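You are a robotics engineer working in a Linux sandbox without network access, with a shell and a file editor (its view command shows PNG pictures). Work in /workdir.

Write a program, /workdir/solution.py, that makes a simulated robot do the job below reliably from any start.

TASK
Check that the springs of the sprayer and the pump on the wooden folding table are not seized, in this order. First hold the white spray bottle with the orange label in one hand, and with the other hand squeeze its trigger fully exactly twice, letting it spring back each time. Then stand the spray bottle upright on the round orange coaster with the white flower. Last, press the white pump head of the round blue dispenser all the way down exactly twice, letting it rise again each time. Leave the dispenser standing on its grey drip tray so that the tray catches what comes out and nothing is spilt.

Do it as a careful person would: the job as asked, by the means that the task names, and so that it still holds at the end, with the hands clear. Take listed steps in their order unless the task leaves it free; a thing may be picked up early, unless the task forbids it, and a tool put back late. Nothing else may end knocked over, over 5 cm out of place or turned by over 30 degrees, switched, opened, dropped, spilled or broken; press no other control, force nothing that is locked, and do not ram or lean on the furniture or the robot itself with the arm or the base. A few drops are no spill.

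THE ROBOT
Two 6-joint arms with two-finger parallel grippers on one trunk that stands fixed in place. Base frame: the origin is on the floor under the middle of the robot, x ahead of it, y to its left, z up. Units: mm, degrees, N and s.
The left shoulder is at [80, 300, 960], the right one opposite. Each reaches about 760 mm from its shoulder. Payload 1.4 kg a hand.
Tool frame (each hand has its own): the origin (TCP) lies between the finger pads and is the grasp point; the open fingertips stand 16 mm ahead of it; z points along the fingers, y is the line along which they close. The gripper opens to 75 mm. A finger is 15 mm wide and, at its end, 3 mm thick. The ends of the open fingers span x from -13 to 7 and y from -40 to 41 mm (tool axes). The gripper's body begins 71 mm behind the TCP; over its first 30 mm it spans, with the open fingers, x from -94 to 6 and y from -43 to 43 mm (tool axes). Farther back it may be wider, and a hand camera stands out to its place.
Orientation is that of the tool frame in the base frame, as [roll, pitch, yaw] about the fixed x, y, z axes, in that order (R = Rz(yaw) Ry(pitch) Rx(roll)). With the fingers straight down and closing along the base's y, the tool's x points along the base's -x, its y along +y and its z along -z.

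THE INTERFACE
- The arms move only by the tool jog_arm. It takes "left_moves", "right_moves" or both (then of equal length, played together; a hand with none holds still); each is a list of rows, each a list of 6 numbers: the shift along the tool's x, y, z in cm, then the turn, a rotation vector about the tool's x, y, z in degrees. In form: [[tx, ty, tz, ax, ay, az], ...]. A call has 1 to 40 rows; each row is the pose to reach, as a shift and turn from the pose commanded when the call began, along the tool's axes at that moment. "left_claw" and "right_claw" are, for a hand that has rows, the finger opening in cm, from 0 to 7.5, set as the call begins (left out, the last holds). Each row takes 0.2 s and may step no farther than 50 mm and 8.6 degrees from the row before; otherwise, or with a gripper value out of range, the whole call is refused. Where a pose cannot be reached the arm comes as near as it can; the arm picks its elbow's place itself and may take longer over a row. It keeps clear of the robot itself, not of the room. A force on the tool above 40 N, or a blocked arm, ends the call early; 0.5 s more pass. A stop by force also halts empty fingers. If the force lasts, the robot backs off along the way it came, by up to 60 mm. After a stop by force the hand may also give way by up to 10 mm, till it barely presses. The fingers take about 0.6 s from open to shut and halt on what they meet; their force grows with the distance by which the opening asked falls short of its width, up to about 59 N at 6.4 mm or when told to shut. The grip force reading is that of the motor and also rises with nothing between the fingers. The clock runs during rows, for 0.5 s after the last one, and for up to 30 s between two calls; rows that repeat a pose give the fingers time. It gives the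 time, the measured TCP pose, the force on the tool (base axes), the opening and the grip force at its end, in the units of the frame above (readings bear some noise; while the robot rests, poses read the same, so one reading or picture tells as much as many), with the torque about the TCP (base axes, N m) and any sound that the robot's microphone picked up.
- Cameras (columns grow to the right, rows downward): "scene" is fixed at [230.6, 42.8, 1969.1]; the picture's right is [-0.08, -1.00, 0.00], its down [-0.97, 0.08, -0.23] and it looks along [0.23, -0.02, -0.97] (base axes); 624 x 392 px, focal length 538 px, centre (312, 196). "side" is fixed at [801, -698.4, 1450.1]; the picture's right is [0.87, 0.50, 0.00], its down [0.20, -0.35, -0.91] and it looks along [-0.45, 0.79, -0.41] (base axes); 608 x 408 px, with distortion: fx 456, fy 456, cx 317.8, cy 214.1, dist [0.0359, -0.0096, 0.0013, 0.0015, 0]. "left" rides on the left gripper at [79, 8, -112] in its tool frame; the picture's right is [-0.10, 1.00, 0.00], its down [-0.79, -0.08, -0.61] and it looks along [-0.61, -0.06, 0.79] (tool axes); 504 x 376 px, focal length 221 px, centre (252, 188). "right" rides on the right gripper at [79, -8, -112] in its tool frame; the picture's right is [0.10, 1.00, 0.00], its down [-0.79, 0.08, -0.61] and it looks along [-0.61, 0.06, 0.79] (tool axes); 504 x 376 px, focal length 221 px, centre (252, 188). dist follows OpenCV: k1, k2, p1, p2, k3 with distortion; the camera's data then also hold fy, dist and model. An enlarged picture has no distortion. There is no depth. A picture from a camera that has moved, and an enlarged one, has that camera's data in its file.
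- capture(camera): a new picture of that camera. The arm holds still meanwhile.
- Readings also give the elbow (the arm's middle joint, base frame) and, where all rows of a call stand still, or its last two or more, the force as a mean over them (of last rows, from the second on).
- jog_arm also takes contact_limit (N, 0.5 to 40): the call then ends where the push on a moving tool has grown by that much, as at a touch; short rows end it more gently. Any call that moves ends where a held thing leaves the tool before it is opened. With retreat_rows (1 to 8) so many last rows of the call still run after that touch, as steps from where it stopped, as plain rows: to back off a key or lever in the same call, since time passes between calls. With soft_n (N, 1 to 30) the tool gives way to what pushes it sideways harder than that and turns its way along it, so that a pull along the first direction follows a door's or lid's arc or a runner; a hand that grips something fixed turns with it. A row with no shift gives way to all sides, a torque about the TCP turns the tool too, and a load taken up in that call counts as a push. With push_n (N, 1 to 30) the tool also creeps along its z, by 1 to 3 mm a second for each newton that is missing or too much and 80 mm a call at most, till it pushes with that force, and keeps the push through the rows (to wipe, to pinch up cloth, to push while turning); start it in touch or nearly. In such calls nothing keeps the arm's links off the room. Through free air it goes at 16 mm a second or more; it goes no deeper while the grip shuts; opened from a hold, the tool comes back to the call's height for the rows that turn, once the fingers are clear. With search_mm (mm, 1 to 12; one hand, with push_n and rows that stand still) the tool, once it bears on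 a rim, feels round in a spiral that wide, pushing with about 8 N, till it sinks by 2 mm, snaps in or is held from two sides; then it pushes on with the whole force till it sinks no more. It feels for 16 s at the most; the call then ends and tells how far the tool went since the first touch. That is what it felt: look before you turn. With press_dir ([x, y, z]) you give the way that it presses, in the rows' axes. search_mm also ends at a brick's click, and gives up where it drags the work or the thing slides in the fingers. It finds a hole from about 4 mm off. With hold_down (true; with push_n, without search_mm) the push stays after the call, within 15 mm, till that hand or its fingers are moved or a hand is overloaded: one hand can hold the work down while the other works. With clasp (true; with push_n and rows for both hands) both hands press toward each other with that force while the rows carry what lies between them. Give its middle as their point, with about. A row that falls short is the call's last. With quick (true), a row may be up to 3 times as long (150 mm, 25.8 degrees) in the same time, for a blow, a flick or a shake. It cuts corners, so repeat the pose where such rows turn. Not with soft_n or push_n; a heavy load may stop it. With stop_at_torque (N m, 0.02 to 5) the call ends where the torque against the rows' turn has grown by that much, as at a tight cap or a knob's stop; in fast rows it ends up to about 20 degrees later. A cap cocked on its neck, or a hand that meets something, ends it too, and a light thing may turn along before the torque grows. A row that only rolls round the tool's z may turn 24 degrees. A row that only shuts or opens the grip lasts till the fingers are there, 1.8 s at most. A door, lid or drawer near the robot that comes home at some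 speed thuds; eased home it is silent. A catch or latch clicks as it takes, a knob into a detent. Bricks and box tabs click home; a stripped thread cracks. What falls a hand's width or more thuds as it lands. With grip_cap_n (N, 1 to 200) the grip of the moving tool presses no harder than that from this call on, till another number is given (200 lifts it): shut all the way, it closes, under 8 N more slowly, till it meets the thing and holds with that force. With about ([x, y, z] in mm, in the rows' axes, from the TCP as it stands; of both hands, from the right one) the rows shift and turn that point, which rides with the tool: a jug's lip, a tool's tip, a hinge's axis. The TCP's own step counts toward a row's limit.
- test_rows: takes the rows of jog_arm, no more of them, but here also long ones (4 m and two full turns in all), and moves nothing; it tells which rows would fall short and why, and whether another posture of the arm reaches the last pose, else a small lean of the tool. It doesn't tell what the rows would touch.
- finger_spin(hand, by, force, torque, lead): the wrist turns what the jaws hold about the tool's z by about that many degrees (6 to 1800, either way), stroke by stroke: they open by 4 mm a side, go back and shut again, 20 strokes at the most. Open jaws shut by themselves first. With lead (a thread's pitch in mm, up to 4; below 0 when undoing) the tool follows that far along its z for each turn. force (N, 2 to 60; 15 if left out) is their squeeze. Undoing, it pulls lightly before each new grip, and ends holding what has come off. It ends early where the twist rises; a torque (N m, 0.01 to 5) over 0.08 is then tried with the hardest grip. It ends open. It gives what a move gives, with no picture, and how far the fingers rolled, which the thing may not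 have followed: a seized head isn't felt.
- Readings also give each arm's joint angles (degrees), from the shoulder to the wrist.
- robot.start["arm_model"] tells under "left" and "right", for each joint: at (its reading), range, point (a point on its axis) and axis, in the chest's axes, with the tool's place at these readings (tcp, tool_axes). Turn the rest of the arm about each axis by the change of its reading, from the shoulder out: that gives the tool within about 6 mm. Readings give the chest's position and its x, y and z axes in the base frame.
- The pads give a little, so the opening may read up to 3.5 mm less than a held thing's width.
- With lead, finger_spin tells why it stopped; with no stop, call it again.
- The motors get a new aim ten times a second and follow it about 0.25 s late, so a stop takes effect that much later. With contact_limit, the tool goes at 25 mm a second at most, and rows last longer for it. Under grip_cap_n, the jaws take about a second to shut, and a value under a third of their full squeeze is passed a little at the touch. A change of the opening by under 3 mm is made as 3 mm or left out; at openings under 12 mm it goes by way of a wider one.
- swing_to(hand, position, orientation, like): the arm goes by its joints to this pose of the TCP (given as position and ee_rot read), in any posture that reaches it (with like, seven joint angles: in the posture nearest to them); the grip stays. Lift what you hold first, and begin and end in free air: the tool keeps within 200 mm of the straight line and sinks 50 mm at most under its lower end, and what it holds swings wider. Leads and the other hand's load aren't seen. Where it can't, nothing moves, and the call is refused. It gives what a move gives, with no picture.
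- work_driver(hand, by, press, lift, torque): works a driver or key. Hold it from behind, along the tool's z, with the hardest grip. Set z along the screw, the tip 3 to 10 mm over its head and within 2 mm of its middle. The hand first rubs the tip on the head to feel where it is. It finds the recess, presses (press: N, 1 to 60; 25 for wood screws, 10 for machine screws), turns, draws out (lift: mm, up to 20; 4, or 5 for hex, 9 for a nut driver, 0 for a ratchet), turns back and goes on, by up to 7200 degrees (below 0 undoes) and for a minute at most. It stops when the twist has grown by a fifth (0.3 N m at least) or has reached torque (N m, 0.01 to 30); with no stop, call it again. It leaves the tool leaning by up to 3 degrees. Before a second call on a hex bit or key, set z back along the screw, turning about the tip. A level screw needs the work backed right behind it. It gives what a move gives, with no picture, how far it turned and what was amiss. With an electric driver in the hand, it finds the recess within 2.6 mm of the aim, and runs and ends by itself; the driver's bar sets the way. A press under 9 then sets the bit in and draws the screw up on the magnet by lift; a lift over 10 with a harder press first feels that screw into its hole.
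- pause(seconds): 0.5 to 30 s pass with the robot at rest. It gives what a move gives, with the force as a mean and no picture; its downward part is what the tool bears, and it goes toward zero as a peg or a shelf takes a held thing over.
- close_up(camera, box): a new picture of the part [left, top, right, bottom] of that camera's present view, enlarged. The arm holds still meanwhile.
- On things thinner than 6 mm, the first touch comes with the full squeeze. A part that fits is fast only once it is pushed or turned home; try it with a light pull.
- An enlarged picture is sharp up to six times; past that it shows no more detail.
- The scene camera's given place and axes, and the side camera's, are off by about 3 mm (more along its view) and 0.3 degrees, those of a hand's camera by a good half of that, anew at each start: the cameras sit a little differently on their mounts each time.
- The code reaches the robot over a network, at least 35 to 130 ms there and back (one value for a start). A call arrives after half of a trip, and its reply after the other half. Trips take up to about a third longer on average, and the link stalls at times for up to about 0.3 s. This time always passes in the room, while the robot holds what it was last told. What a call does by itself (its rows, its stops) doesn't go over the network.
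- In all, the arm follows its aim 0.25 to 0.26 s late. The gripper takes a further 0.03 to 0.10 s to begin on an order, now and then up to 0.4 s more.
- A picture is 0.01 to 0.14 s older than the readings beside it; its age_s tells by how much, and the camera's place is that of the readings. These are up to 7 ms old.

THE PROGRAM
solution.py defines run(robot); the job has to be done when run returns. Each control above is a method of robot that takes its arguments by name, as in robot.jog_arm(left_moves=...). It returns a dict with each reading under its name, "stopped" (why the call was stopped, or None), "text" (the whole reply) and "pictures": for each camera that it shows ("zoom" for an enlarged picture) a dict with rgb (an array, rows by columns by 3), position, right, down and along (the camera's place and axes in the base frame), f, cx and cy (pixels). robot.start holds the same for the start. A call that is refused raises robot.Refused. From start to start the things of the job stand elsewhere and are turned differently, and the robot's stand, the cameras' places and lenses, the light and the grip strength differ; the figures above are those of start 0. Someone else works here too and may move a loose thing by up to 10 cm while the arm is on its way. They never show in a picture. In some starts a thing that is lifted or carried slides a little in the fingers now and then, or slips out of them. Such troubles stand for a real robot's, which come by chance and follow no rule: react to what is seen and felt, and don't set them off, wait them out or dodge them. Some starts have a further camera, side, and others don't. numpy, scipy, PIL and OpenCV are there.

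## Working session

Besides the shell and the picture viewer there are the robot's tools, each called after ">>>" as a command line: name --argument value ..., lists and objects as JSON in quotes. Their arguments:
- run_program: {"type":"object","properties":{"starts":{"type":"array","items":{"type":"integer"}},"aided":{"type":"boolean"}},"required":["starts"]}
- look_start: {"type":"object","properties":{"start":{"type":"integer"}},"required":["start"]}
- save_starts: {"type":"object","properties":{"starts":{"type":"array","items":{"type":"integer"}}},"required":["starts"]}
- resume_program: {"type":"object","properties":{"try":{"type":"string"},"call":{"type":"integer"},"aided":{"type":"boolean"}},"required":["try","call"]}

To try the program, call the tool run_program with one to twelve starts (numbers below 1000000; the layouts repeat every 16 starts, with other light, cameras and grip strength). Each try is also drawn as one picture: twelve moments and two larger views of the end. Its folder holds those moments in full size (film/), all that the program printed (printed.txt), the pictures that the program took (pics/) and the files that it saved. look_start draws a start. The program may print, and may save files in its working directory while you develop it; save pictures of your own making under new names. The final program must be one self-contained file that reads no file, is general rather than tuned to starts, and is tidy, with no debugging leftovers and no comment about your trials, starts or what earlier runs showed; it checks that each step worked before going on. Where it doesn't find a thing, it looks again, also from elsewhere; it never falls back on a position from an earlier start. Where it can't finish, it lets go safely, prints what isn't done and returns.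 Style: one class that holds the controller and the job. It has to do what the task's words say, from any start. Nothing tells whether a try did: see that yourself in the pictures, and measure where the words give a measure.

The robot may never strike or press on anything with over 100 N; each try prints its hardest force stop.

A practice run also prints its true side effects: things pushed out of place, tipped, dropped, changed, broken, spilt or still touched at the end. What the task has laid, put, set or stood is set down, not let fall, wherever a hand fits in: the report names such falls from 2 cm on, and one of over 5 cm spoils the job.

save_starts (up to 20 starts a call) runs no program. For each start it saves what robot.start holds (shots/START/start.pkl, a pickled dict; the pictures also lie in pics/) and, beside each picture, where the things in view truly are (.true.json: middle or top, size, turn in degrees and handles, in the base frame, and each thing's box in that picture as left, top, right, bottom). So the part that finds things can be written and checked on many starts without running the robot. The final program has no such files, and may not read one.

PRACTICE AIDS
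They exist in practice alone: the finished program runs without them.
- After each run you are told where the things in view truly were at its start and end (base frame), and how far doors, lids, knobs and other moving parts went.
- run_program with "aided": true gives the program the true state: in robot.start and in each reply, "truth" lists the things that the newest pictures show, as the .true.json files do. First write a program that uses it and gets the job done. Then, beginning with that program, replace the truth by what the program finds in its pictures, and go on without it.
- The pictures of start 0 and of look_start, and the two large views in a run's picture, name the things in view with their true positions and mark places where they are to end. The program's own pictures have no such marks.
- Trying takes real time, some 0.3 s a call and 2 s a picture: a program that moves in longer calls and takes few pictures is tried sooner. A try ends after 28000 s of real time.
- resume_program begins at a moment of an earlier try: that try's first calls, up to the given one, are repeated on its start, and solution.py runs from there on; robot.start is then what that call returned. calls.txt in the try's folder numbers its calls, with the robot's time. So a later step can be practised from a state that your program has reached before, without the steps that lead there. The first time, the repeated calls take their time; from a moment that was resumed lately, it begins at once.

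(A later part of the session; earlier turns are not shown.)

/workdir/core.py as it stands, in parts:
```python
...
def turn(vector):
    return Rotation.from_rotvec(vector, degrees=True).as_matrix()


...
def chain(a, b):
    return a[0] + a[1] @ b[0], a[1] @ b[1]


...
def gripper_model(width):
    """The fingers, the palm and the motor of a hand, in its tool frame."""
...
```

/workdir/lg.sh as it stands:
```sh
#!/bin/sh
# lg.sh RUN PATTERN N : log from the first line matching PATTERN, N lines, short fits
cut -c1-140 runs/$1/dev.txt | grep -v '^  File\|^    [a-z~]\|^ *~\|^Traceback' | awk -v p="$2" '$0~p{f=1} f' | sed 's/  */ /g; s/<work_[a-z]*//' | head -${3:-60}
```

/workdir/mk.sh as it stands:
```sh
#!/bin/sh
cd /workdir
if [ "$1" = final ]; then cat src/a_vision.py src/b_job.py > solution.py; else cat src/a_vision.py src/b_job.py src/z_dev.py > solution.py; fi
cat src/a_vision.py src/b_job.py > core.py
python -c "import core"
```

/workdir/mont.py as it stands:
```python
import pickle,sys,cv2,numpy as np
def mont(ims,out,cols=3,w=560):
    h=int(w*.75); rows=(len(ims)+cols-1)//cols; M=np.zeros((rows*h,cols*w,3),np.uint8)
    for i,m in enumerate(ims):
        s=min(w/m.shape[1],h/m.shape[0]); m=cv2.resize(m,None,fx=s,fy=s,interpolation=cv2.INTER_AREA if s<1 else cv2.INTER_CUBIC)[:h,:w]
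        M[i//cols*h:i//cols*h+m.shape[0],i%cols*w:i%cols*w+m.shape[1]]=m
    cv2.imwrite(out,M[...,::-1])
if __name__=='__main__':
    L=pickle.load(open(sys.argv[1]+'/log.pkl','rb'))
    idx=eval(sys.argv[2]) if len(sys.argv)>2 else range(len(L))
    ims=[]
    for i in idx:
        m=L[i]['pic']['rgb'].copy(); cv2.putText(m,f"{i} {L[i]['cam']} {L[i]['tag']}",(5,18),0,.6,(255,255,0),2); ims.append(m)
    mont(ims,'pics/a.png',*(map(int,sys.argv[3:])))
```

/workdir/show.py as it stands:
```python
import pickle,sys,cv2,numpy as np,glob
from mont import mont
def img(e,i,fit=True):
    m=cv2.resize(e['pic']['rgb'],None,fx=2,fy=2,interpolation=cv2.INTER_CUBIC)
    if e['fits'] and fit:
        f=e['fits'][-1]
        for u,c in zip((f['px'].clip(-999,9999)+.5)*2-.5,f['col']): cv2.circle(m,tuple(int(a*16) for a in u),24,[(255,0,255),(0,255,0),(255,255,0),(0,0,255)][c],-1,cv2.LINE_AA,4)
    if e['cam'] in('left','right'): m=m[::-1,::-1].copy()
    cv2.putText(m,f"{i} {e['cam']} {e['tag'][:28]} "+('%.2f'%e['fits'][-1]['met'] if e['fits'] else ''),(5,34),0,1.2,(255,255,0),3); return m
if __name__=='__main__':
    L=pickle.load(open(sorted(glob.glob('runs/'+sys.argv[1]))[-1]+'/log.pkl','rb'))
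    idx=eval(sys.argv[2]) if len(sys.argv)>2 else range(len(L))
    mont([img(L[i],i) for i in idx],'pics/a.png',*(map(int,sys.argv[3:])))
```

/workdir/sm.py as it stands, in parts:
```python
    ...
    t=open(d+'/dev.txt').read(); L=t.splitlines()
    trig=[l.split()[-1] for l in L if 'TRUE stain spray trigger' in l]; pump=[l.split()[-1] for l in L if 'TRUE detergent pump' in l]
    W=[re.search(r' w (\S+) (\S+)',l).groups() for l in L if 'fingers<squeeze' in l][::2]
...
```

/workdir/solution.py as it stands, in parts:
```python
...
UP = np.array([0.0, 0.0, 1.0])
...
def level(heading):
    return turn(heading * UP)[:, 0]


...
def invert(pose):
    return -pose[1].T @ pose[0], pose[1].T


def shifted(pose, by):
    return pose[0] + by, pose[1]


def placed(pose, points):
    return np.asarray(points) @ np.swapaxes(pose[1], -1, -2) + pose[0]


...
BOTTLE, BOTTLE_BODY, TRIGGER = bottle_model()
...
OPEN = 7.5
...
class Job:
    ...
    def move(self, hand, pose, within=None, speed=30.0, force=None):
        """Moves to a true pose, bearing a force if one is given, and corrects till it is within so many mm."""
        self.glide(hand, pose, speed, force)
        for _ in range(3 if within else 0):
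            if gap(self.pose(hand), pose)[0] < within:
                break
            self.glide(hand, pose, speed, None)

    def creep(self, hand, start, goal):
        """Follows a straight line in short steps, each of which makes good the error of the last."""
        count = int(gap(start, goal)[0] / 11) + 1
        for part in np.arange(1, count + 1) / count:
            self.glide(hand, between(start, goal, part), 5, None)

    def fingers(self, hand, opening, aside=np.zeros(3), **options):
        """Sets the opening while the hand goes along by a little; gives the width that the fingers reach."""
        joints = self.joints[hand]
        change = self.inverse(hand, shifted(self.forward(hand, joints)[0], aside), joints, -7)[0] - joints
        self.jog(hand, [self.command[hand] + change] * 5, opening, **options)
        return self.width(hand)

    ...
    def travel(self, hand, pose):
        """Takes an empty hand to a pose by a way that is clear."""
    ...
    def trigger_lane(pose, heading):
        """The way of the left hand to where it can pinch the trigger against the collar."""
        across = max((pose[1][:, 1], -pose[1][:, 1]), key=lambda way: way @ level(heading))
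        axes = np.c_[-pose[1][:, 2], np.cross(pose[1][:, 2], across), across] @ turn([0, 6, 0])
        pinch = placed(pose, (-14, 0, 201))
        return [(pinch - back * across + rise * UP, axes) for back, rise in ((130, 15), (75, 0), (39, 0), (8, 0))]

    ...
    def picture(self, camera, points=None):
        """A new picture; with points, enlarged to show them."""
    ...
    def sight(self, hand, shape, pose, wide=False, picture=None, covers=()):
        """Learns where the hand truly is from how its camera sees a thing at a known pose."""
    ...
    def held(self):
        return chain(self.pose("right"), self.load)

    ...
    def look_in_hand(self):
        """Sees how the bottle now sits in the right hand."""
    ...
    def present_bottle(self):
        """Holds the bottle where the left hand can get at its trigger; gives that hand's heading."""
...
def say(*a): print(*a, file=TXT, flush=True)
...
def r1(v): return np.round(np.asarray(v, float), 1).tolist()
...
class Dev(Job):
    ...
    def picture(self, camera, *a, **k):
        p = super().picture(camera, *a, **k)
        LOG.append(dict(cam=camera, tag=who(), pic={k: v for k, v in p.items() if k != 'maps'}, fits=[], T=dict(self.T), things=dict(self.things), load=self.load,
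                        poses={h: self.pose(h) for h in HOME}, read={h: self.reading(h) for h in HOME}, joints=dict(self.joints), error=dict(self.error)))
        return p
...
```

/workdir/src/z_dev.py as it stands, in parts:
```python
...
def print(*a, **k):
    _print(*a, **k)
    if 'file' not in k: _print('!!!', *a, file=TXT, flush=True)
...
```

```bash
cd /workdir && ./mk.sh && cat >> solution.py <<'EOF'

def wt(self):
    heading = self.present_bottle()
    self.look_in_hand()
    lane = self.trigger_lane(self.held(), heading)
    self.fingers("left", OPEN)
    self.travel("left", lane[0])
    self.sight("left", BOTTLE, self.held(), wide=True)
    self.move("left", lane[1], speed=15)
    self.sight("left", BOTTLE, self.held())
    self.creep("left", lane[1], lane[2])
    for dh in (-14, -10, -6, -2, 2):
        self.look_in_hand()
        pose = self.held()
        lane = [shifted(p, dh * UP) for p in self.trigger_lane(pose, heading)]
        self.sight("left", BOTTLE_BODY, pose)
        self.move("left", lane[2], 2, speed=5)
        end = shifted(lane[3], 6 * level(heading))
        self.creep("left", lane[2], end)
        say('   AIM', dh, r1(placed(invert(pose), self.pose("left")[0]) - (-14, 0, 201)))
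        try: self.sight("left", BOTTLE_BODY, pose, wide=True)
        except RuntimeError: say('nosight')
        say('   GOT', dh, r1(placed(invert(pose), self.pose("left")[0]) - (-14, 0, 201)))
        self.picture('right')
        if 'side' in self.cameras: self.picture('side', placed(pose, [(0, 0, 150), (0, 0, 270)]))
        self.creep("left", end, lane[2])
    raise KeyError
Dev.work_trigger = wt
EOF
```

```text
(no output)
```

>>> run_program --starts '[23,24,21]' --aided true

```text
start 23: the program ran to its end; ended at 110 s after 121 calls; force stops 0; side effects: spray is still touched; picture: runs/027_start23/film.png
truly, at the start (base frame, mm): stain spray middle [508.0, -79.0, 1015.0], turned 3.0 degrees; stain spray trigger middle [471.0, -81.0, 1105.0], turned to -0.0 degrees (shut 0.0, open 20.0); orange felt coaster with transfer middle [444.0, -324.0, 882.0], turned -112.0 degrees; detergent pump middle [537.0, 177.0, 1076.0], slid to -0.0 (shut 0.0, open 18.0); odds and ends tray middle [537.0, 175.0, 895.0], turned 90.0 degrees; detergent dispenser middle [537.0, 200.0, 980.0], turned 0.0 degrees; kitchen scale tare button middle [631.0, -285.0, 899.0], slid to -0.0 (shut 0.0, open 2.0); stain kit drawer middle [597.0, 360.0, 750.0], slid to 0.0 (shut 0.0, open 336.0); stain brush middle [637.0, 340.0, 897.0], turned -80.0 degrees; blue washcloth middle [493.0, -602.0, 883.0], its own corners [[386.0, -505.0, 883.0], [394.0, -703.0, 883.0], [593.0, -695.0, 884.0], [585.0, -498.0, 884.0]], 100% lying open; sponge middle [637.0, 470.0, 896.0]; spare pacs drawer middle [597.0, -520.0, 750.0], slid to 0.0 (shut 0.0, open 336.0); sock drawer middle [597.0, -80.0, 750.0], slid to -0.0 (shut 0.0, open 336.0); kitchen scale middle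 [717.0, -230.0, 889.0], turned -90.0 degrees
truly, at the end (base frame, mm): stain spray middle [516.0, -85.0, 1031.0], turned 53.0 degrees; stain spray trigger middle [496.0, -113.0, 1121.0], turned to -0.0 degrees (shut 0.0, open 20.0); orange felt coaster with transfer middle [444.0, -324.0, 882.0], turned -112.0 degrees; detergent pump middle [537.0, 177.0, 1076.0], slid to -0.0 (shut 0.0, open 18.0); kitchen scale tare button middle [631.0, -285.0, 899.0], slid to -0.0 (shut 0.0, open 2.0); kitchen scale middle [717.0, -230.0, 889.0], turned -90.0 degrees; odds and ends tray middle [537.0, 175.0, 895.0], turned 90.0 degrees; detergent dispenser middle [537.0, 200.0, 980.0], turned 0.0 degrees; coat button middle [892.0, -15.0, 886.0], turned -81.0 degrees; clothes peg middle [902.0, -88.0, 889.0], turned 0.0 degrees; clothes peg leg middle [900.0, -99.0, 889.0], turned to -0.0 degrees (shut 0.0, open 22.0); clothes peg middle [902.0, -122.0, 889.0], turned 0.0 degrees; clothes peg leg middle [900.0, -133.0, 889.0], turned to -0.0 degrees (shut 0.0, open 22.0); clothes peg middle [902.0, -156.0, 889.0], turned 0.0 degrees; peg tray middle [902.0, -145.0, 892.0], turned -90.0 degrees; clothes peg leg middle [900.0, -167.0, 889.0], turned to -0.0 degrees (shut 0.0, open 22.0)
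truly, parts that move: stain spray trigger turns from 0 (shut) to 20 (open) degrees: -0 at the start, -0 to -0 on the way, -0 at the end; detergent pump slides from 0 (shut) to 18 (open) mm: -0 at the start, -0 to -0 on the way, -0 at the end; kitchen scale tare button slides from 0 (shut) to 2 (open) mm: -0 at the start, -0 to -0 on the way, -0 at the end; stain kit drawer slides from 0 (shut) to 336 (open) mm: 0 at the start, 0 to 0 on the way, 0 at the end; spare pacs drawer slides from 0 (shut) to 336 (open) mm: 0 at the start, 0 to 0 on the way, 0 at the end; sock drawer slides from 0 (shut) to 336 (open) mm: -0 at the start, -0 to -0 on the way, -0 at the end; clothes peg leg turns from 0 (shut) to 22 (open) degrees: -0 at the start, -0 to -0 on the way, -0 at the end; clothes peg leg turns from 0 (shut) to 22 (open) degrees: -0 at the start, -0 to -0 on the way, -0 at the end
KeyError

start 24: the program ran to its end; ended at 149 s after 147 calls; force stops 0; side effects: spray is still touched; picture: runs/027_start24/film.png
truly, at the start (base frame, mm): stain spray middle [638.0, 5.0, 1015.0], turned 135.0 degrees; stain spray trigger middle [663.0, -21.0, 1105.0], turned to -0.0 degrees (shut 0.0, open 20.0); orange felt coaster with transfer middle [585.0, -251.0, 882.0], turned -31.0 degrees; detergent pump middle [720.0, 217.0, 1076.0], slid to -0.0 (shut 0.0, open 18.0); blue washcloth middle [643.0, -502.0, 883.0], its own corners [[536.0, -405.0, 883.0], [544.0, -603.0, 883.0], [743.0, -595.0, 884.0], [735.0, -398.0, 884.0]], 100% lying open; odds and ends tray middle [720.0, 215.0, 895.0], turned 90.0 degrees; detergent dispenser middle [720.0, 240.0, 980.0], turned 0.0 degrees; spare pacs drawer middle [747.0, -420.0, 750.0], slid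 to 0.0 (shut 0.0, open 336.0); stain kit drawer middle [747.0, 460.0, 750.0], slid to 0.0 (shut 0.0, open 336.0); kitchen scale tare button middle [814.0, -245.0, 899.0], slid to -0.0 (shut 0.0, open 2.0); stain brush middle [820.0, 380.0, 897.0], turned -80.0 degrees
truly, at the end (base frame, mm): stain spray middle [619.0, -47.0, 1033.0], turned -127.0 degrees; stain spray trigger middle [645.0, -18.0, 1122.0], turned to -0.0 degrees (shut 0.0, open 20.0); orange felt coaster with transfer middle [585.0, -251.0, 882.0], turned -31.0 degrees; detergent pump middle [720.0, 217.0, 1076.0], slid to -0.0 (shut 0.0, open 18.0); kitchen scale tare button middle [814.0, -245.0, 899.0], slid to -0.0 (shut 0.0, open 2.0); odds and ends tray middle [720.0, 215.0, 895.0], turned 90.0 degrees; detergent dispenser middle [720.0, 240.0, 980.0], turned 0.0 degrees; kitchen scale middle [900.0, -190.0, 889.0], turned -90.0 degrees; blue washcloth middle [643.0, -502.0, 883.0], its own corners [[536.0, -405.0, 883.0], [544.0, -603.0, 883.0], [743.0, -595.0, 884.0], [735.0, -398.0, 884.0]], 100% lying open
truly, parts that move: stain spray trigger turns from 0 (shut) to 20 (open) degrees: -0 at the start, -0 to -0 on the way, -0 at the end; detergent pump slides from 0 (shut) to 18 (open) mm: -0 at the start, -0 to -0 on the way, -0 at the end; spare pacs drawer slides from 0 (shut) to 336 (open) mm: 0 at the start, 0 to 0 on the way, 0 at the end; stain kit drawer slides from 0 (shut) to 336 (open) mm: 0 at the start, 0 to 0 on the way, 0 at the end; kitchen scale tare button slides from 0 (shut) to 2 (open) mm: -0 at the start, -0 to -0 on the way, -0 at the end; sock drawer slides from 0 (shut) to 336 (open) mm: -0 at the start, -0 to -0 on the way, -0 at the end
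KeyError

start 21: the program ran to its end; ended at 116 s after 130 calls; force stops 0; side effects: spray is still touched; picture: runs/027_start21/film.png
truly, at the start (base frame, mm): stain spray middle [537.0, 22.0, 1015.0], turned 6.0 degrees; stain spray trigger middle [500.0, 18.0, 1105.0], turned to -0.0 degrees (shut 0.0, open 20.0); orange felt coaster with transfer middle [457.0, -80.0, 882.0], turned 177.0 degrees; detergent pump middle [559.0, 177.0, 1076.0], slid to -0.0 (shut 0.0, open 18.0); odds and ends tray middle [559.0, 175.0, 895.0], turned 90.0 degrees; detergent dispenser middle [559.0, 200.0, 980.0], turned 0.0 degrees; kitchen scale tare button middle [653.0, -285.0, 899.0], slid to -0.0 (shut 0.0, open 2.0); stain brush middle [659.0, 340.0, 897.0], turned -80.0 degrees; stain kit drawer middle [647.0, 360.0, 750.0], slid to 0.0 (shut 0.0, open 336.0); sponge middle [659.0, 470.0, 896.0]; blue washcloth middle [543.0, -602.0, 883.0], its own corners [[436.0, -505.0, 883.0], [444.0, -703.0, 883.0], [643.0, -695.0, 884.0], [635.0, -498.0, 884.0]], 100% lying open; kitchen scale middle [739.0, -230.0, 889.0], turned -90.0 degrees; sock drawer middle [647.0, -80.0, 750.0], slid to -0.0 (shut 0.0, open 336.0); spare pacs drawer middle [647.0, -520.0, 750.0], slid to 0.0 (shut 0.0, open 336.0); dosing cup middle [769.0, 510.0, 910.0], turned -90.0 degrees; brass door key middle [835.0, 345.0, 881.0], turned -70.0 degrees
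truly, at the end (base frame, mm): stain spray middle [540.0, -7.0, 1024.0], turned 53.0 degrees; stain spray trigger middle [520.0, -31.0, 1116.0], turned to -0.0 degrees (shut 0.0, open 20.0); orange felt coaster with transfer middle [457.0, -80.0, 882.0], turned 177.0 degrees; detergent pump middle [559.0, 177.0, 1076.0], slid to -0.0 (shut 0.0, open 18.0); odds and ends tray middle [559.0, 175.0, 895.0], turned 90.0 degrees; detergent dispenser middle [559.0, 200.0, 980.0], turned 0.0 degrees; kitchen scale tare button middle [653.0, -285.0, 899.0], slid to -0.0 (shut 0.0, open 2.0); kitchen scale middle [739.0, -230.0, 889.0], turned -90.0 degrees; stain brush middle [659.0, 340.0, 897.0], turned -80.0 degrees; coat button middle [914.0, -15.0, 886.0], turned -81.0 degrees; clothes peg middle [924.0, -88.0, 889.0], turned 0.0 degrees; pocket finds dish middle [929.0, 20.0, 892.0], turned -90.0 degrees; clothes peg leg middle [922.0, -99.0, 889.0], turned to -0.0 degrees (shut 0.0, open 22.0); clothes peg middle [924.0, -122.0, 889.0], turned 0.0 degrees; clothes peg leg middle [922.0, -133.0, 889.0], turned to -0.0 degrees (shut 0.0, open 22.0); peg tray middle [924.0, -145.0, 892.0], turned -90.0 degrees
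truly, parts that move: stain spray trigger turns from 0 (shut) to 20 (open) degrees: -0 at the start, -0 to -0 on the way, -0 at the end; detergent pump slides from 0 (shut) to 18 (open) mm: -0 at the start, -0 to -0 on the way, -0 at the end; kitchen scale tare button slides from 0 (shut) to 2 (open) mm: -0 at the start, -0 to -0 on the way, -0 at the end; stain kit drawer slides from 0 (shut) to 336 (open) mm: 0 at the start, 0 to 0 on the way, 0 at the end; sock drawer slides from 0 (shut) to 336 (open) mm: -0 at the start, -0 to -0 on the way, -0 at the end; spare pacs drawer slides from 0 (shut) to 336 (open) mm: 0 at the start, 0 to 0 on the way, 0 at the end; clothes peg leg turns from 0 (shut) to 22 (open) degrees: -0 at the start, -0 to -0 on the way, -0 at the end; clothes peg leg turns from 0 (shut) to 22 (open) degrees: -0 at the start, -0 to -0 on the way, -0 at the end
KeyError
```

```bash
cd /workdir && for s in 23 24 21; do echo == $s; ./lg.sh 027_start$s 'present_bottle' 400 | grep 'AIM\|GOT\|nosight\|TRUE' | tr '\n' ';' | sed 's/TRUE stain spray//g; s/AIM/\nAIM/g'; echo; done; python - <<'EOF'
import pickle
L=pickle.load(open('runs/027_start23/log.pkl','rb'))
print([(i,e['cam']) for i,e in enumerate(L)][10:])
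EOF
```

```text
== 23
  [513.0, -80.0, 1028.0, 54.0, 1]; 
AIM -14 [-1.6, 2.6, -13.4]; GOT -14 [-0.3, 7.2, -19.9];  [515.0, -85.0, 1028.0, 53.0, 1]; 
AIM -10 [-2.4, 3.2, -10.7]; GOT -10 [0.1, 10.0, -14.7];  [519.0, -90.0, 1028.0, 52.0, 2]; 
AIM -6 [-2.1, 3.5, -5.7]; GOT -6 [-3.0, -0.9, -0.4];  [516.0, -86.0, 1028.0, 53.0, 1]; 
AIM -2 [-1.3, 2.4, -2.0]; GOT -2 [-5.0, -0.6, -1.3];  [519.0, -90.0, 1029.0, 52.0, 2]; 
AIM 2 [-1.9, 3.8, 1.2]; GOT 2 [-5.1, 12.4, -2.7];  [517.0, -85.0, 1030.0, 53.0, 1];
== 24
  [605.0, -29.0, 1045.0, -125.0, 1];  [608.0, -28.0, 1032.0, -124.0, 2];  [610.0, -33.0, 1032.0, -125.0, 2]; 
AIM -14 [-0.0, -3.6, -17.0]; GOT -14 [-2.0, -7.6, -18.6];  [615.0, -43.0, 1031.0, -126.0, 2]; 
AIM -10 [3.0, -3.4, -11.3]; GOT -10 [-2.6, -14.9, -9.3];  [612.0, -37.0, 1031.0, -126.0, 2];  [616.0, -44.0, 1031.0, -127.0, 2];  [620.0, -51.0, 1031.0, -128.0, 3]; 
AIM -6 [3.7, -4.0, -5.8]; GOT -6 [-4.7, -20.5, -2.2];  [622.0, -56.0, 1031.0, -129.0, 3];  [619.0, -50.0, 1031.0, -128.0, 2];  [614.0, -43.0, 1031.0, -126.0, 1];  [612.0, -39.0, 1032.0, -125.0, 1];  [615.0, -46.0, 1032.0, -127.0, 2];  [619.0, -52.0, 1031.0, -128.0, 2];  [623.0, -58.0, 1031.0, -129.0, 3]; 
AIM -2 [5.6, -4.3, -4.5];nosight; GOT -2 [5.6, -4.3, -4.5];  [619.0, -50.0, 1031.0, -128.0, 3];  [617.0, -45.0, 1032.0, -127.0, 2];  [614.0, -40.0, 1033.0, -126.0, 1];  [613.0, -37.0, 1034.0, -125.0, 1];  [616.0, -44.0, 1034.0, -126.0, 2];  [620.0, -51.0, 1033.0, -128.0, 2];  [625.0, -57.0, 1032.0, -129.0, 3]; 
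AIM 2 [4.9, -3.9, 1.9]; GOT 2 [-2.5, -26.7, 7.1];  [630.0, -67.0, 1032.0, -131.0, 4];  [626.0, -58.0, 1032.0, -130.0, 3];  [622.0, -53.0, 1032.0, -129.0, 3];  [619.0, -47.0, 1033.0, -127.0, 2];
== 21
  [535.0, -1.0, 1041.0, 53.0, 2];  [536.0, 0.0, 1026.0, 54.0, 3]; 
AIM -14 [0.6, 2.2, -14.1]; GOT -14 [2.6, 2.6, -14.9]; 
AIM -10 [0.5, 1.7, -9.7]; GOT -10 [2.8, 4.2, -9.7];  [538.0, -4.0, 1024.0, 53.0, 3]; 
AIM -6 [-1.5, 2.6, -6.7]; GOT -6 [3.1, 8.4, -5.5]; 
AIM -2 [-0.3, 3.0, -3.6]; GOT -2 [1.2, -1.0, 1.7];  [540.0, -7.0, 1024.0, 52.0, 3]; 
AIM 2 [-0.8, 3.0, 1.2]; GOT 2 [1.2, 7.4, -0.7];
[(10, 'right'), (11, 'left'), (12, 'left'), (13, 'right'), (14, 'left'), (15, 'left'), (16, 'right'), (17, 'side'), (18, 'right'), (19, 'left'), (20, 'left'), (21, 'right'), (22, 'side'), (23, 'right'), (24, 'left'), (25, 'left'), (26, 'right'), (27, 'side'), (28, 'right'), (29, 'left'), (30, 'left'), (31, 'right'), (32, 'side'), (33, 'right'), (34, 'left'), (35, 'left'), (36, 'right'), (37, 'side'), (38, 'scene')]
```

```bash
cd /workdir && python show.py 027_start23 '[15,16,17,25,26,27]' 3 640
```

```text
(no output)
```

View /workdir/pics/a.png

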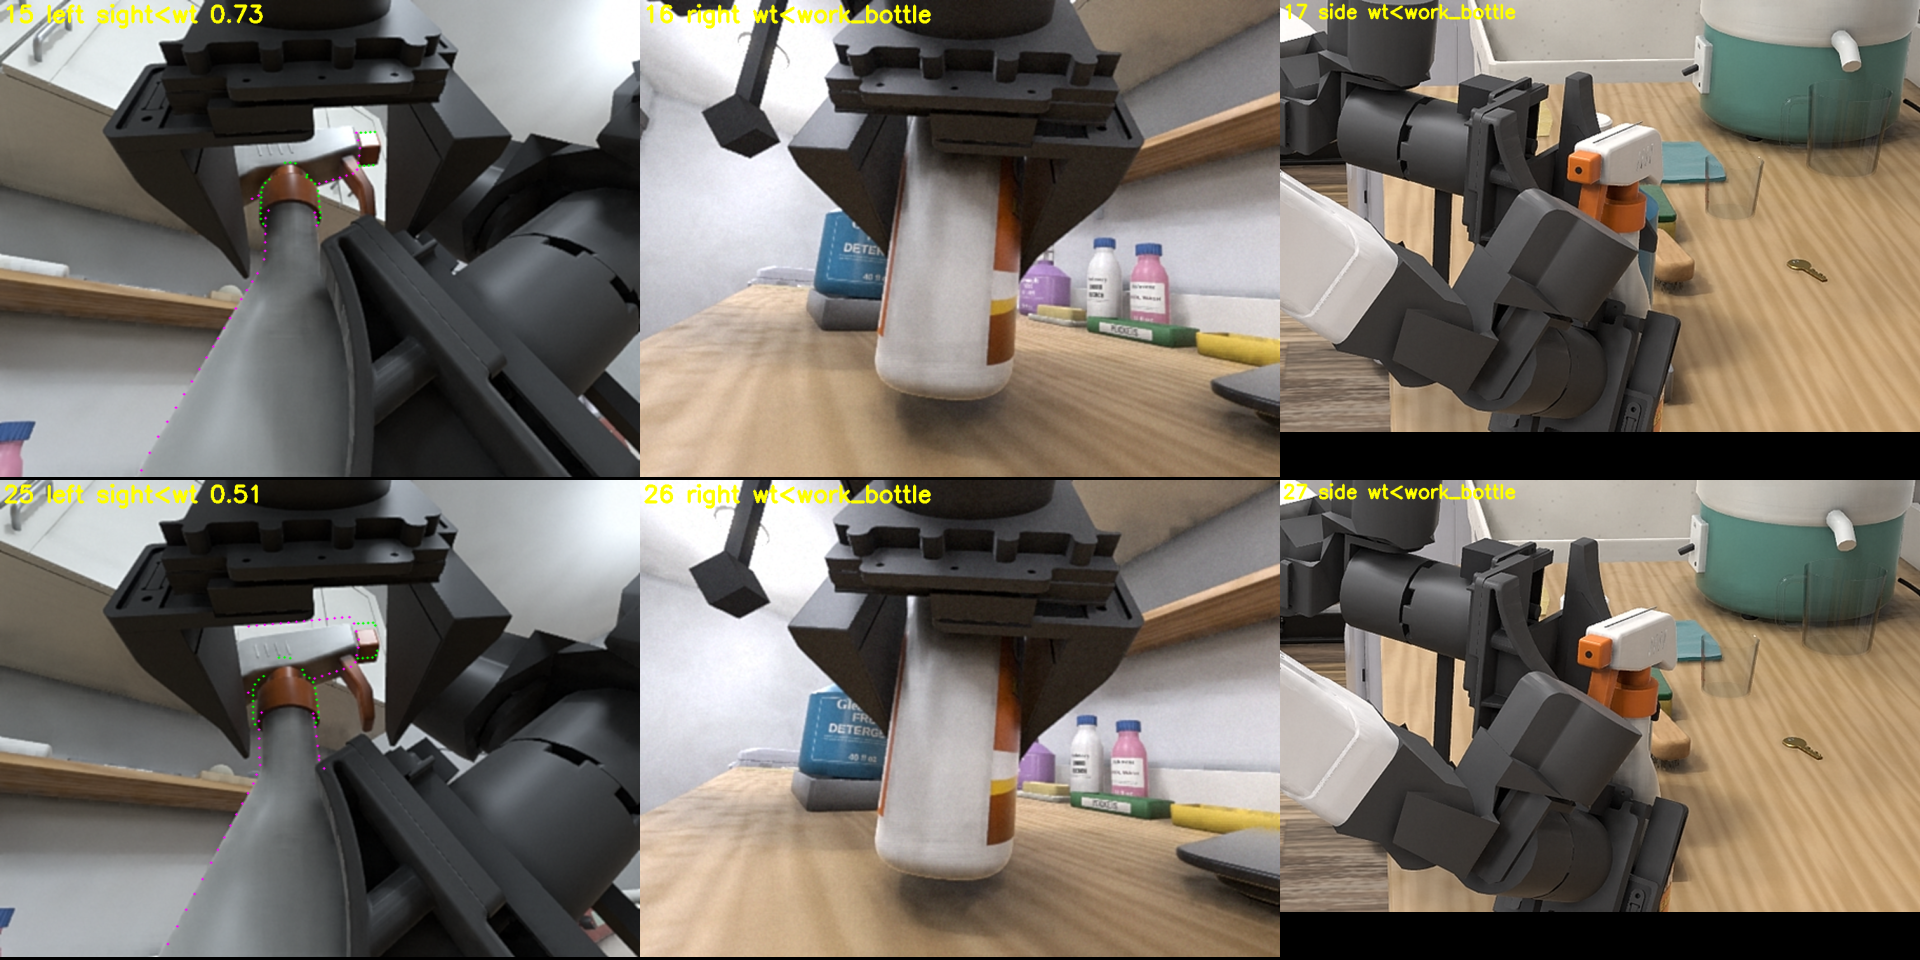

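```bash
cd /workdir && python - <<'EOF'
import pickle
L=pickle.load(open('runs/027_start24/log.pkl','rb'))
print([(i,e['cam']) for i,e in enumerate(L)][15:])
EOF
python show.py 027_start24 '[i for i,e in enumerate(L) if e["cam"]!="right"][-13:-1]' 3 640
```

```text
[(15, 'right'), (16, 'right'), (17, 'left'), (18, 'left'), (19, 'right'), (20, 'left'), (21, 'left'), (22, 'right'), (23, 'side'), (24, 'right'), (25, 'left'), (26, 'left'), (27, 'right'), (28, 'side'), (29, 'right'), (30, 'left'), (31, 'left'), (32, 'right'), (33, 'side'), (34, 'right'), (35, 'left'), (36, 'left'), (37, 'right'), (38, 'side'), (39, 'right'), (40, 'left'), (41, 'left'), (42, 'right'), (43, 'side'), (44, 'scene')]
```

View /workdir/pics/a.png

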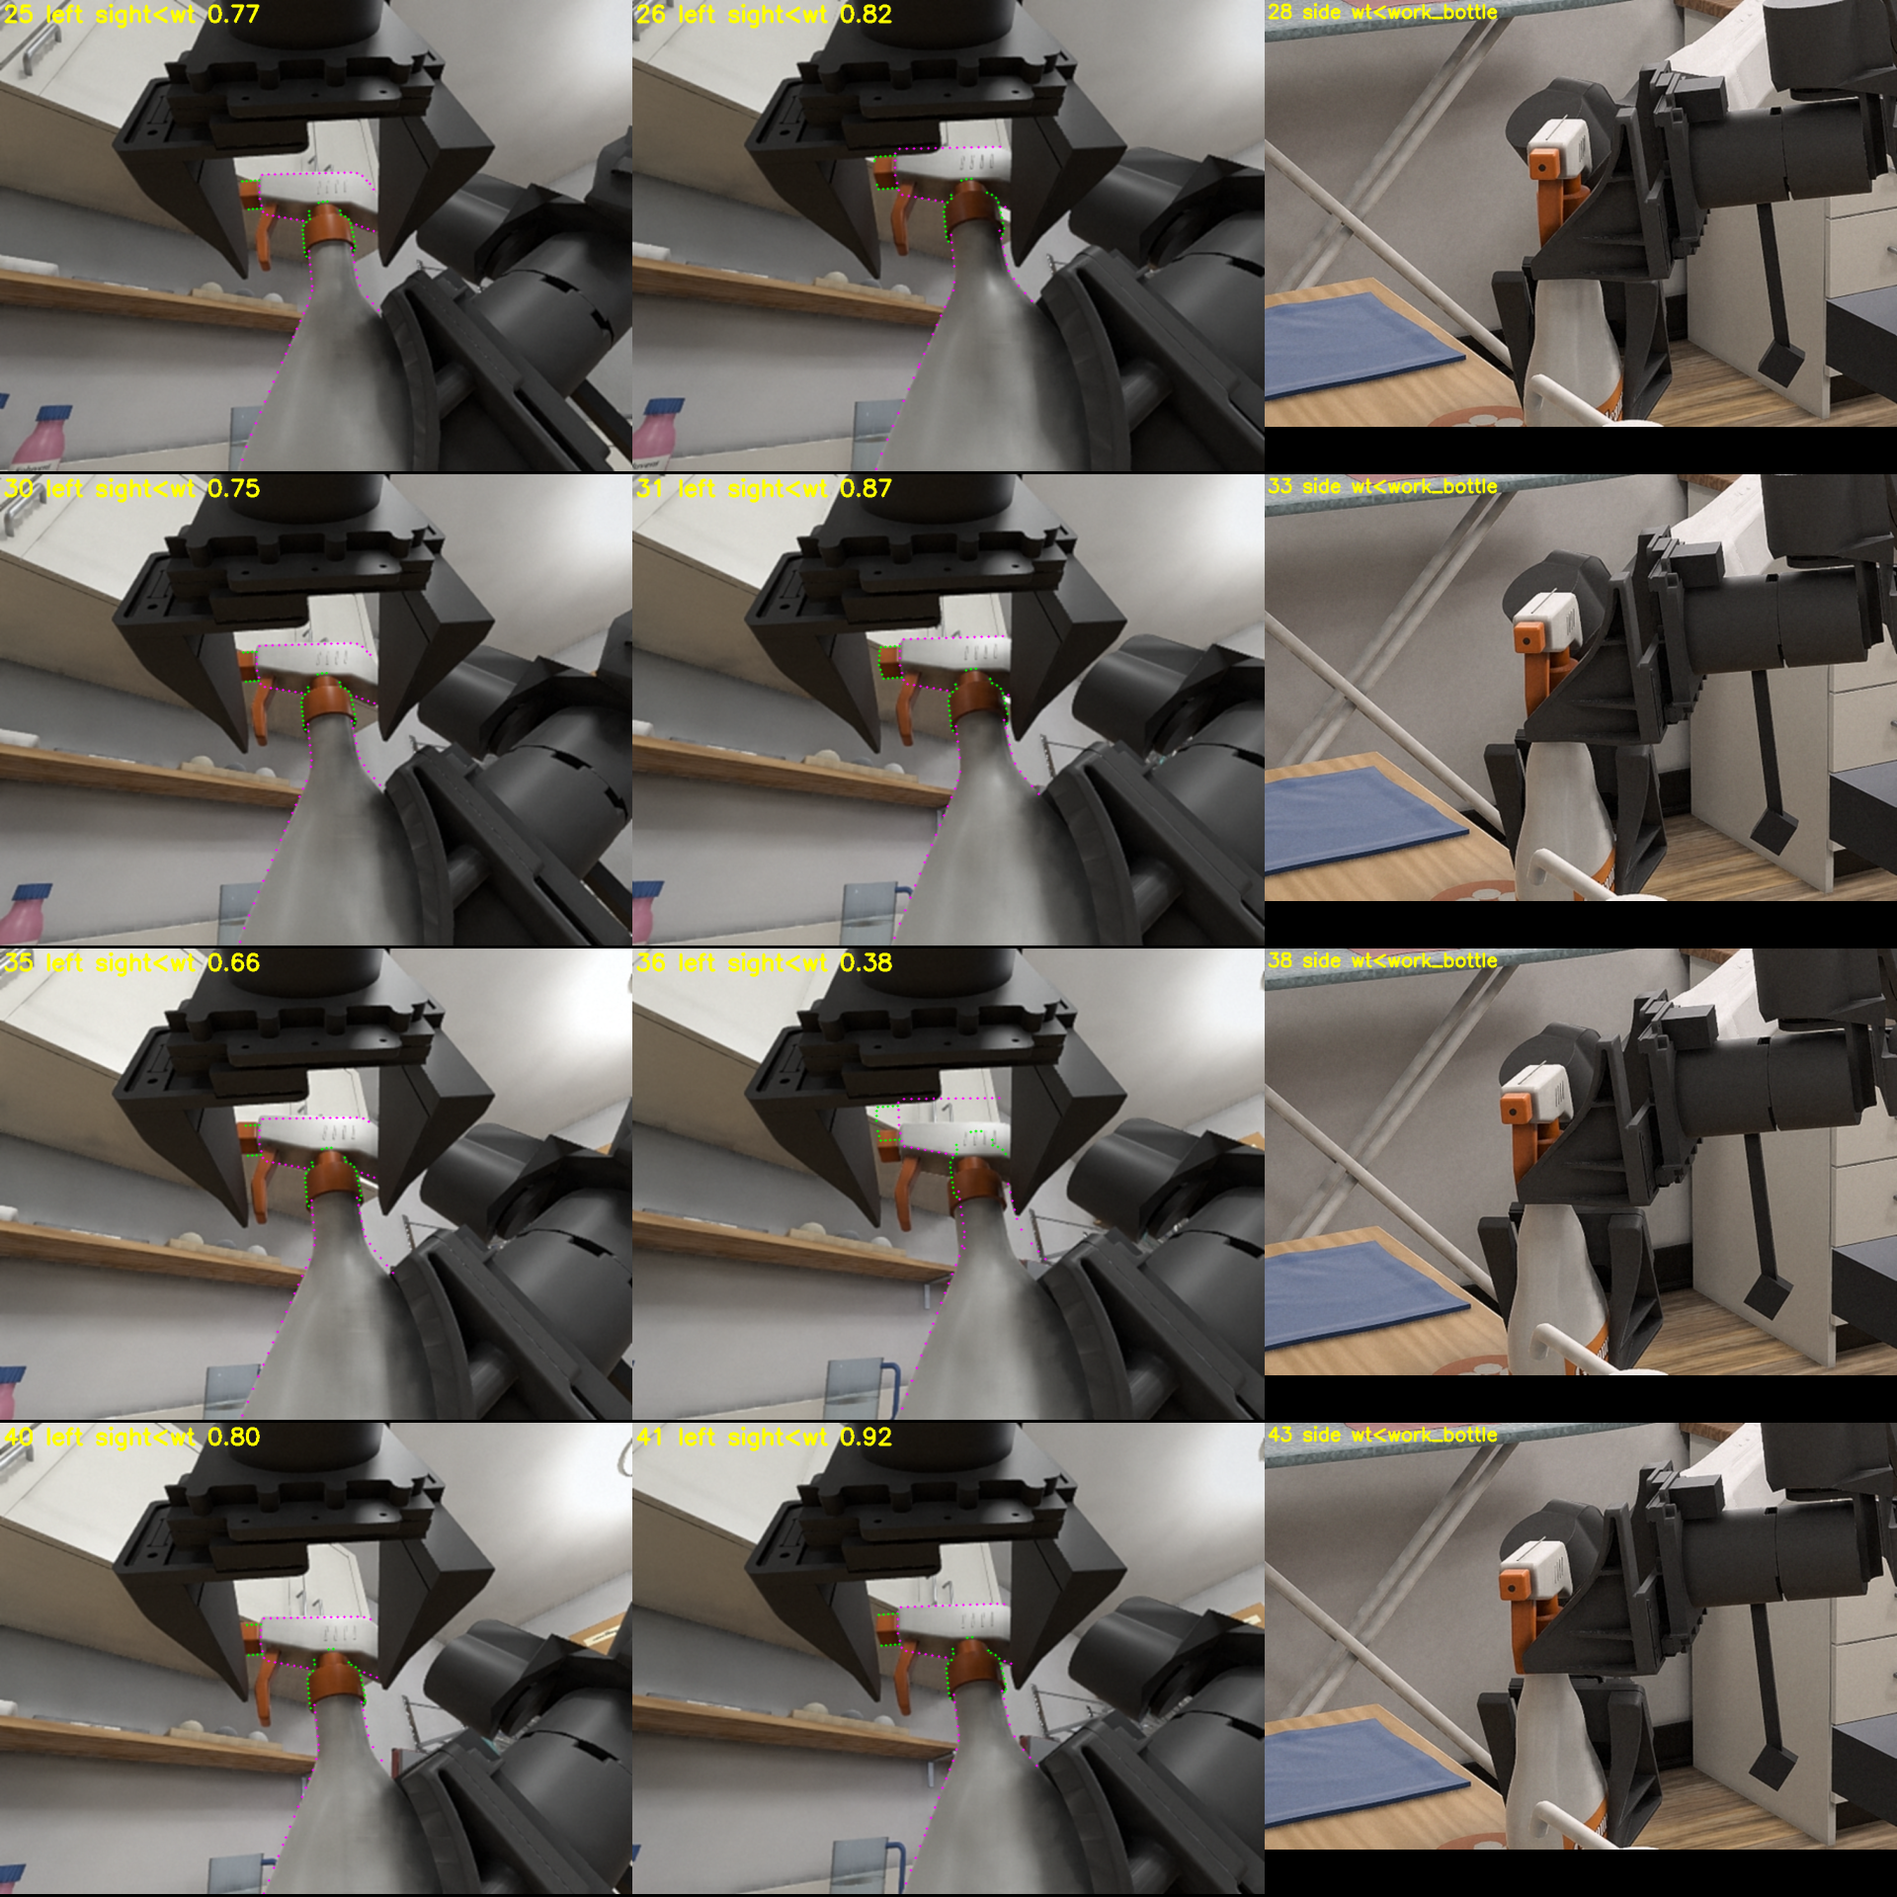

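```bash
cd /workdir && cat > hh.py <<'EOF'
import pickle,sys,numpy as np
from core import *
from scipy.spatial import cKDTree
rng=np.random.default_rng(0)
def cloud(shape):
    out=[]
    for _,p in shape['parts']:
        h=ConvexHull(p)
        for s in h.simplices:
            a=np.linalg.norm(np.cross(p[s[1]]-p[s[0]],p[s[2]]-p[s[0]]))/2
            w=rng.dirichlet((.6,.6,.6),int(a/6)+3); out.append(w@p[s])
    return np.vstack(out)
L_=cloud(gripper_model(75)); Lc=cloud(gripper_model(52)); R_=cloud(gripper_model(56.5))
for run in ('027_start23','027_start24','027_start21','026_start18','026_start29','026_start27','026_start24'):
    L=pickle.load(open('runs/'+run+'/log.pkl','rb'))
    es=[e for e in L if e['cam']=='left' and e['load'] is not None]
    for e in (es[2],es[min(len(es)-1,6)]):
        right=invert(e['load']); T=cKDTree(placed(right,R_))
        left=chain(invert(chain(e['poses']['right'],e['load'])),e['poses']['left']); side=np.sign(left[1][1,2])
        s=''
        for h in (201,195,190):
            for yaw in (0,8,15):
                across=np.array([0,side,0.]); axes=np.c_[-UP,np.cross(UP,across),across]@turn([0,6,0])
                p=(np.array([-14,0,h])-8*across,axes); p=chain((np.zeros(3),turn(-side*yaw*UP)),p)
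                s+=' %d/%d:%.0f'%(h,yaw,min(T.query(placed(p,c))[0].min() for c in (L_,)))
        print(run,'right tcp',right[0].round(),'tilt %.0f'%np.degrees(-np.arcsin(right[1][2,2])),s)
EOF
python hh.py
```

```text
027_start23 right tcp [-7. -1. 52.] tilt 29  201/0:9 201/8:9 201/15:8 195/0:3 195/8:3 195/15:3 190/0:0 190/8:1 190/15:0
027_start23 right tcp [-7. -1. 52.] tilt 29  201/0:9 201/8:9 201/15:9 195/0:3 195/8:3 195/15:3 190/0:0 190/8:0 190/15:1
027_start24 right tcp [ 9. -1. 51.] tilt 29  201/0:17 201/8:20 201/15:20 195/0:11 195/8:15 195/15:15 190/0:7 190/8:10 190/15:10
027_start24 right tcp [ 9. -1. 51.] tilt 29  201/0:17 201/8:20 201/15:20 195/0:12 195/8:15 195/15:15 190/0:7 190/8:10 190/15:11
027_start21 right tcp [-5. -0. 49.] tilt 28  201/0:13 201/8:13 201/15:12 195/0:7 195/8:7 195/15:7 190/0:2 190/8:2 190/15:2
027_start21 right tcp [-5.  0. 48.] tilt 28  201/0:13 201/8:13 201/15:13 195/0:7 195/8:7 195/15:7 190/0:2 190/8:2 190/15:2
026_start18 right tcp [-11.  -2.  45.] tilt 31  201/0:15 201/8:15 201/15:14 195/0:9 195/8:9 195/15:8 190/0:4 190/8:4 190/15:4
026_start18 right tcp [-11.  -2.  44.] tilt 29  201/0:16 201/8:16 201/15:17 195/0:10 195/8:10 195/15:11 190/0:5 190/8:6 190/15:6
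026_start29 right tcp [-10.   0.  46.] tilt 29  201/0:15 201/8:15 201/15:15 195/0:9 195/8:9 195/15:9 190/0:4 190/8:4 190/15:4
026_start29 right tcp [-10.  -0.  44.] tilt 25  201/0:21 201/8:21 201/15:21 195/0:15 195/8:15 195/15:16 190/0:11 190/8:10 190/15:11
026_start27 right tcp [ 5. -1. 56.] tilt 28  201/0:11 201/8:15 201/15:15 195/0:6 195/8:9 195/15:9 190/0:2 190/8:5 190/15:5
026_start27 right tcp [ 5. -0. 57.] tilt 29  201/0:10 201/8:13 201/15:13 195/0:5 195/8:8 195/15:8 190/0:0 190/8:4 190/15:4
026_start24 right tcp [-12.   1.  56.] tilt 26  201/0:10 201/8:10 201/15:10 195/0:4 195/8:4 195/15:4 190/0:1 190/8:0 190/15:0
026_start24 right tcp [-8.  1. 49.] tilt 29  201/0:12 201/8:12 201/15:12 195/0:6 195/8:6 195/15:6 190/0:1 190/8:1 190/15:1
```

```bash
cd /workdir && ./lg.sh 026_start18 'fingers<grasp.*w 5[0-9]' 120 | grep -v 'L creep\|L work_tr\|trigger_pull met\|fit#.*sight met 0.[6-9]' | head -60
```

```text
 25 29.1 R fingers<grasp [634.9, -148.4, 928.1] h50 t27.7 b0.2 F [-2, 0, 1] w 57.0 30.4 
 26 30.6 R grasp [631.9, -148.1, 933.6] h51 t28.8 b7.3 F [-1, 0, -12] w 57.0 30.6 
 27 31.4 R grasp [635.1, -149.2, 942.4] h51 t27.8 b7.3 F [-2, 0, -11] w 57.0 30.6 
 TRUE stain spray [637.0, -139.0, 1025.0, 50.0, 1]
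 fit#9 look_in_hand met 0.82 d [0.6, 1.1, 3.0] [2.1, -1.3, -0.7] |x| 1.1
 29 32.8 R present_bottle [608.9, -148.0, 936.2] h45 t31.1 b7.9 F [11, 0, -6] w 57.0 31.0 
 TRUE stain spray [615.0, -136.0, 1018.0, 44.0, 4]
 30 33.6 R present_bottle [612.9, -146.8, 939.9] h45 t30.5 b8.2 F [-13, -2, -8] w 57.0 30.7 
 TRUE stain spray [618.0, -136.0, 1024.0, 44.0, 3]
 fit#10 look_in_hand met 0.82 d [0.5, -0.1, 0.5] [0.2, -0.3, -0.1] |x| 0.3
 32 35.5 L fingers [342.5, 341.1, 1126.0] h0 t18.5 b0.1 F [1, -1, 2] w 74.9 0.0 
 33 38.4 L travel [519.0, -56.2, 1115.8] h-45 t6.4 b0.2 F [-7, 5, -4] w 74.9 0.0 
 fit#11 sight met 0.15 d [3.8, -10.8, 4.2] [-1.4, 0.5, -0.1] |x| 1.1
 fit#13 look_in_hand met 0.83 d [-0.1, 0.2, 0.1] [0.1, -0.1, -0.0] |x| 0.2
 PULL -0.8 true -0.0
 PUSH 0 [2.23, 7.41, -6.41]
 fit#16 look_in_hand met 0.83 d [0.0, 0.0, 0.1] [0.0, -0.1, -0.0] |x| 0.1
 PULL -1.0 true -0.0
 PUSH 0 [3.78, 11.99, 0.45]
 58 62.2 L fingers<squeeze [610.6, -133.6, 1095.0] h-45 t7.0 b0.6 F [-3, 3, 0] w 51.4 39.8 
 TRUE stain spray [621.0, -135.0, 1023.0, 43.0, 5]
 TRUE stain spray trigger 20.0
 59 63.8 L fingers<squeeze [606.5, -138.8, 1095.7] h-45 t6.9 b0.8 F [1, -1, 1] w 74.9 0.0 
 TRUE stain spray trigger -0.0
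 fit#19 look_in_hand met 0.84 d [-0.9, -1.1, 0.6] [-1.1, 1.3, -0.3] |x| 0.6
 PULL -1.2 true -0.0
 TRUE stain spray [624.0, -135.0, 1023.0, 43.0, 7]
 PUSH 0 [2.77, 11.48, -0.52]
 73 78.3 L fingers<squeeze [614.5, -132.0, 1096.8] h-46 t7.6 b0.6 F [0, 1, 2] w 52.1 39.7 
 TRUE stain spray trigger 20.0
 74 79.9 L fingers<squeeze [611.5, -137.0, 1092.7] h-46 t7.6 b0.4 F [3, -2, 1] w 74.9 0.2 
 TRUE stain spray [629.0, -131.0, 1022.0, 42.0, 11]
 TRUE stain spray trigger -0.0
 TRUE stain spray [627.0, -128.0, 1023.0, 43.0, 10]
 fit#22 look_in_hand met 0.78 d [-2.2, -1.8, 0.2] [-2.6, 2.9, -0.3] |x| 1.0
 PULL -1.0 true -0.0
 81 89.2 L travel [336.7, 340.3, 1116.4] h0 t20.6 b0.6 F [0, 0, -3] w 74.9 0.1 
 82 92.9 R stand_bottle [625.2, -389.4, 974.3] h-9 t19.9 b5.1 F [-1, 0, -6] w 56.3 29.8 
 TRUE stain spray [613.0, -385.0, 1022.0, -3.0, 4]
 TRUE orange felt co [630.0, -444.0, 883.0, 11.0, 0]
 83 93.9 R stand_bottle [625.3, -389.8, 972.3] h-9 t20.5 b2.8 F [-11, 2, -2] w 56.3 29.4 
 84 94.9 R stand_bottle [625.5, -390.5, 971.2] h-9 t20.7 b0.8 F [-10, 2, 2] w 56.3 29.7 
 85 95.9 R stand_bottle [625.9, -390.7, 969.9] h-9 t20.7 b-1.4 F [-5, 2, 6] w 56.3 29.2 
 fit#24 look_in_hand met 0.53 d [-10.5, 2.9, -0.3] [1.3, 7.0, 0.0] |x| 2.4
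 fit#24 sight met 0.06 d [5.3, -6.7, 3.3] [0.6, -0.8, -1.0] |x| 0.7
 fit#24 sight met 0.39 d [2.4, -40.1, 43.7] [1.2, -3.8, -4.9] |x| 3.0
 fit#24 sight met 0.26 d [1.4, 3.2, 1.8] [0.3, -0.2, 0.2] |x| 0.8
 fit#24 sight met 0.26 d [1.4, 3.2, 1.8] [0.3, -0.2, 0.2] |x| 0.8
 87 100.5 R stand_bottle [639.5, -157.4, 964.1] h41 t18.9 b-4.8 F [-5, -4, 5] w 56.3 29.1 
 TRUE stain spray [626.0, -161.0, 1017.0, 47.0, 5]
!!! Trying again: the right hand does not see what it is going to.
=== CLEAR
 88 102.3 R set_down<clear_hands [648.5, -163.6, 960.8] h42 t13.0 b-7.3 F [-8, -2, 12] w 56.0 28.3 
 TRUE stain spray [637.0, -169.0, 1015.0, 46.0, 0]
 89 103.3 R set_down<clear_hands [649.2, -162.7, 960.5] h42 t12.8 b-7.7 F [-4, -3, 13] w 56.0 28.5 
 90 104.7 R set_down<clear_hands [651.3, -160.7, 961.6] h42 t12.3 b-5.7 F [-8, -4, 10] w 56.0 28.2 
 TRUE stain spray [639.0, -165.0, 1015.0, 45.0, 1]
 91 106.1 R set_down<clear_hands [652.0, -158.8, 963.0] h42 t12.0 b-3.9 F [-7, -3, 7] w 56.0 28.3 
 92 107.9 R fingers<set_down [651.6, -159.5, 945.3] h41 t14.2 b-2.7 F [-1, -2, 6] w 74.9 0.1 
 TRUE stain spray [645.0, -164.0, 1015.0, 47.0, 0]
```

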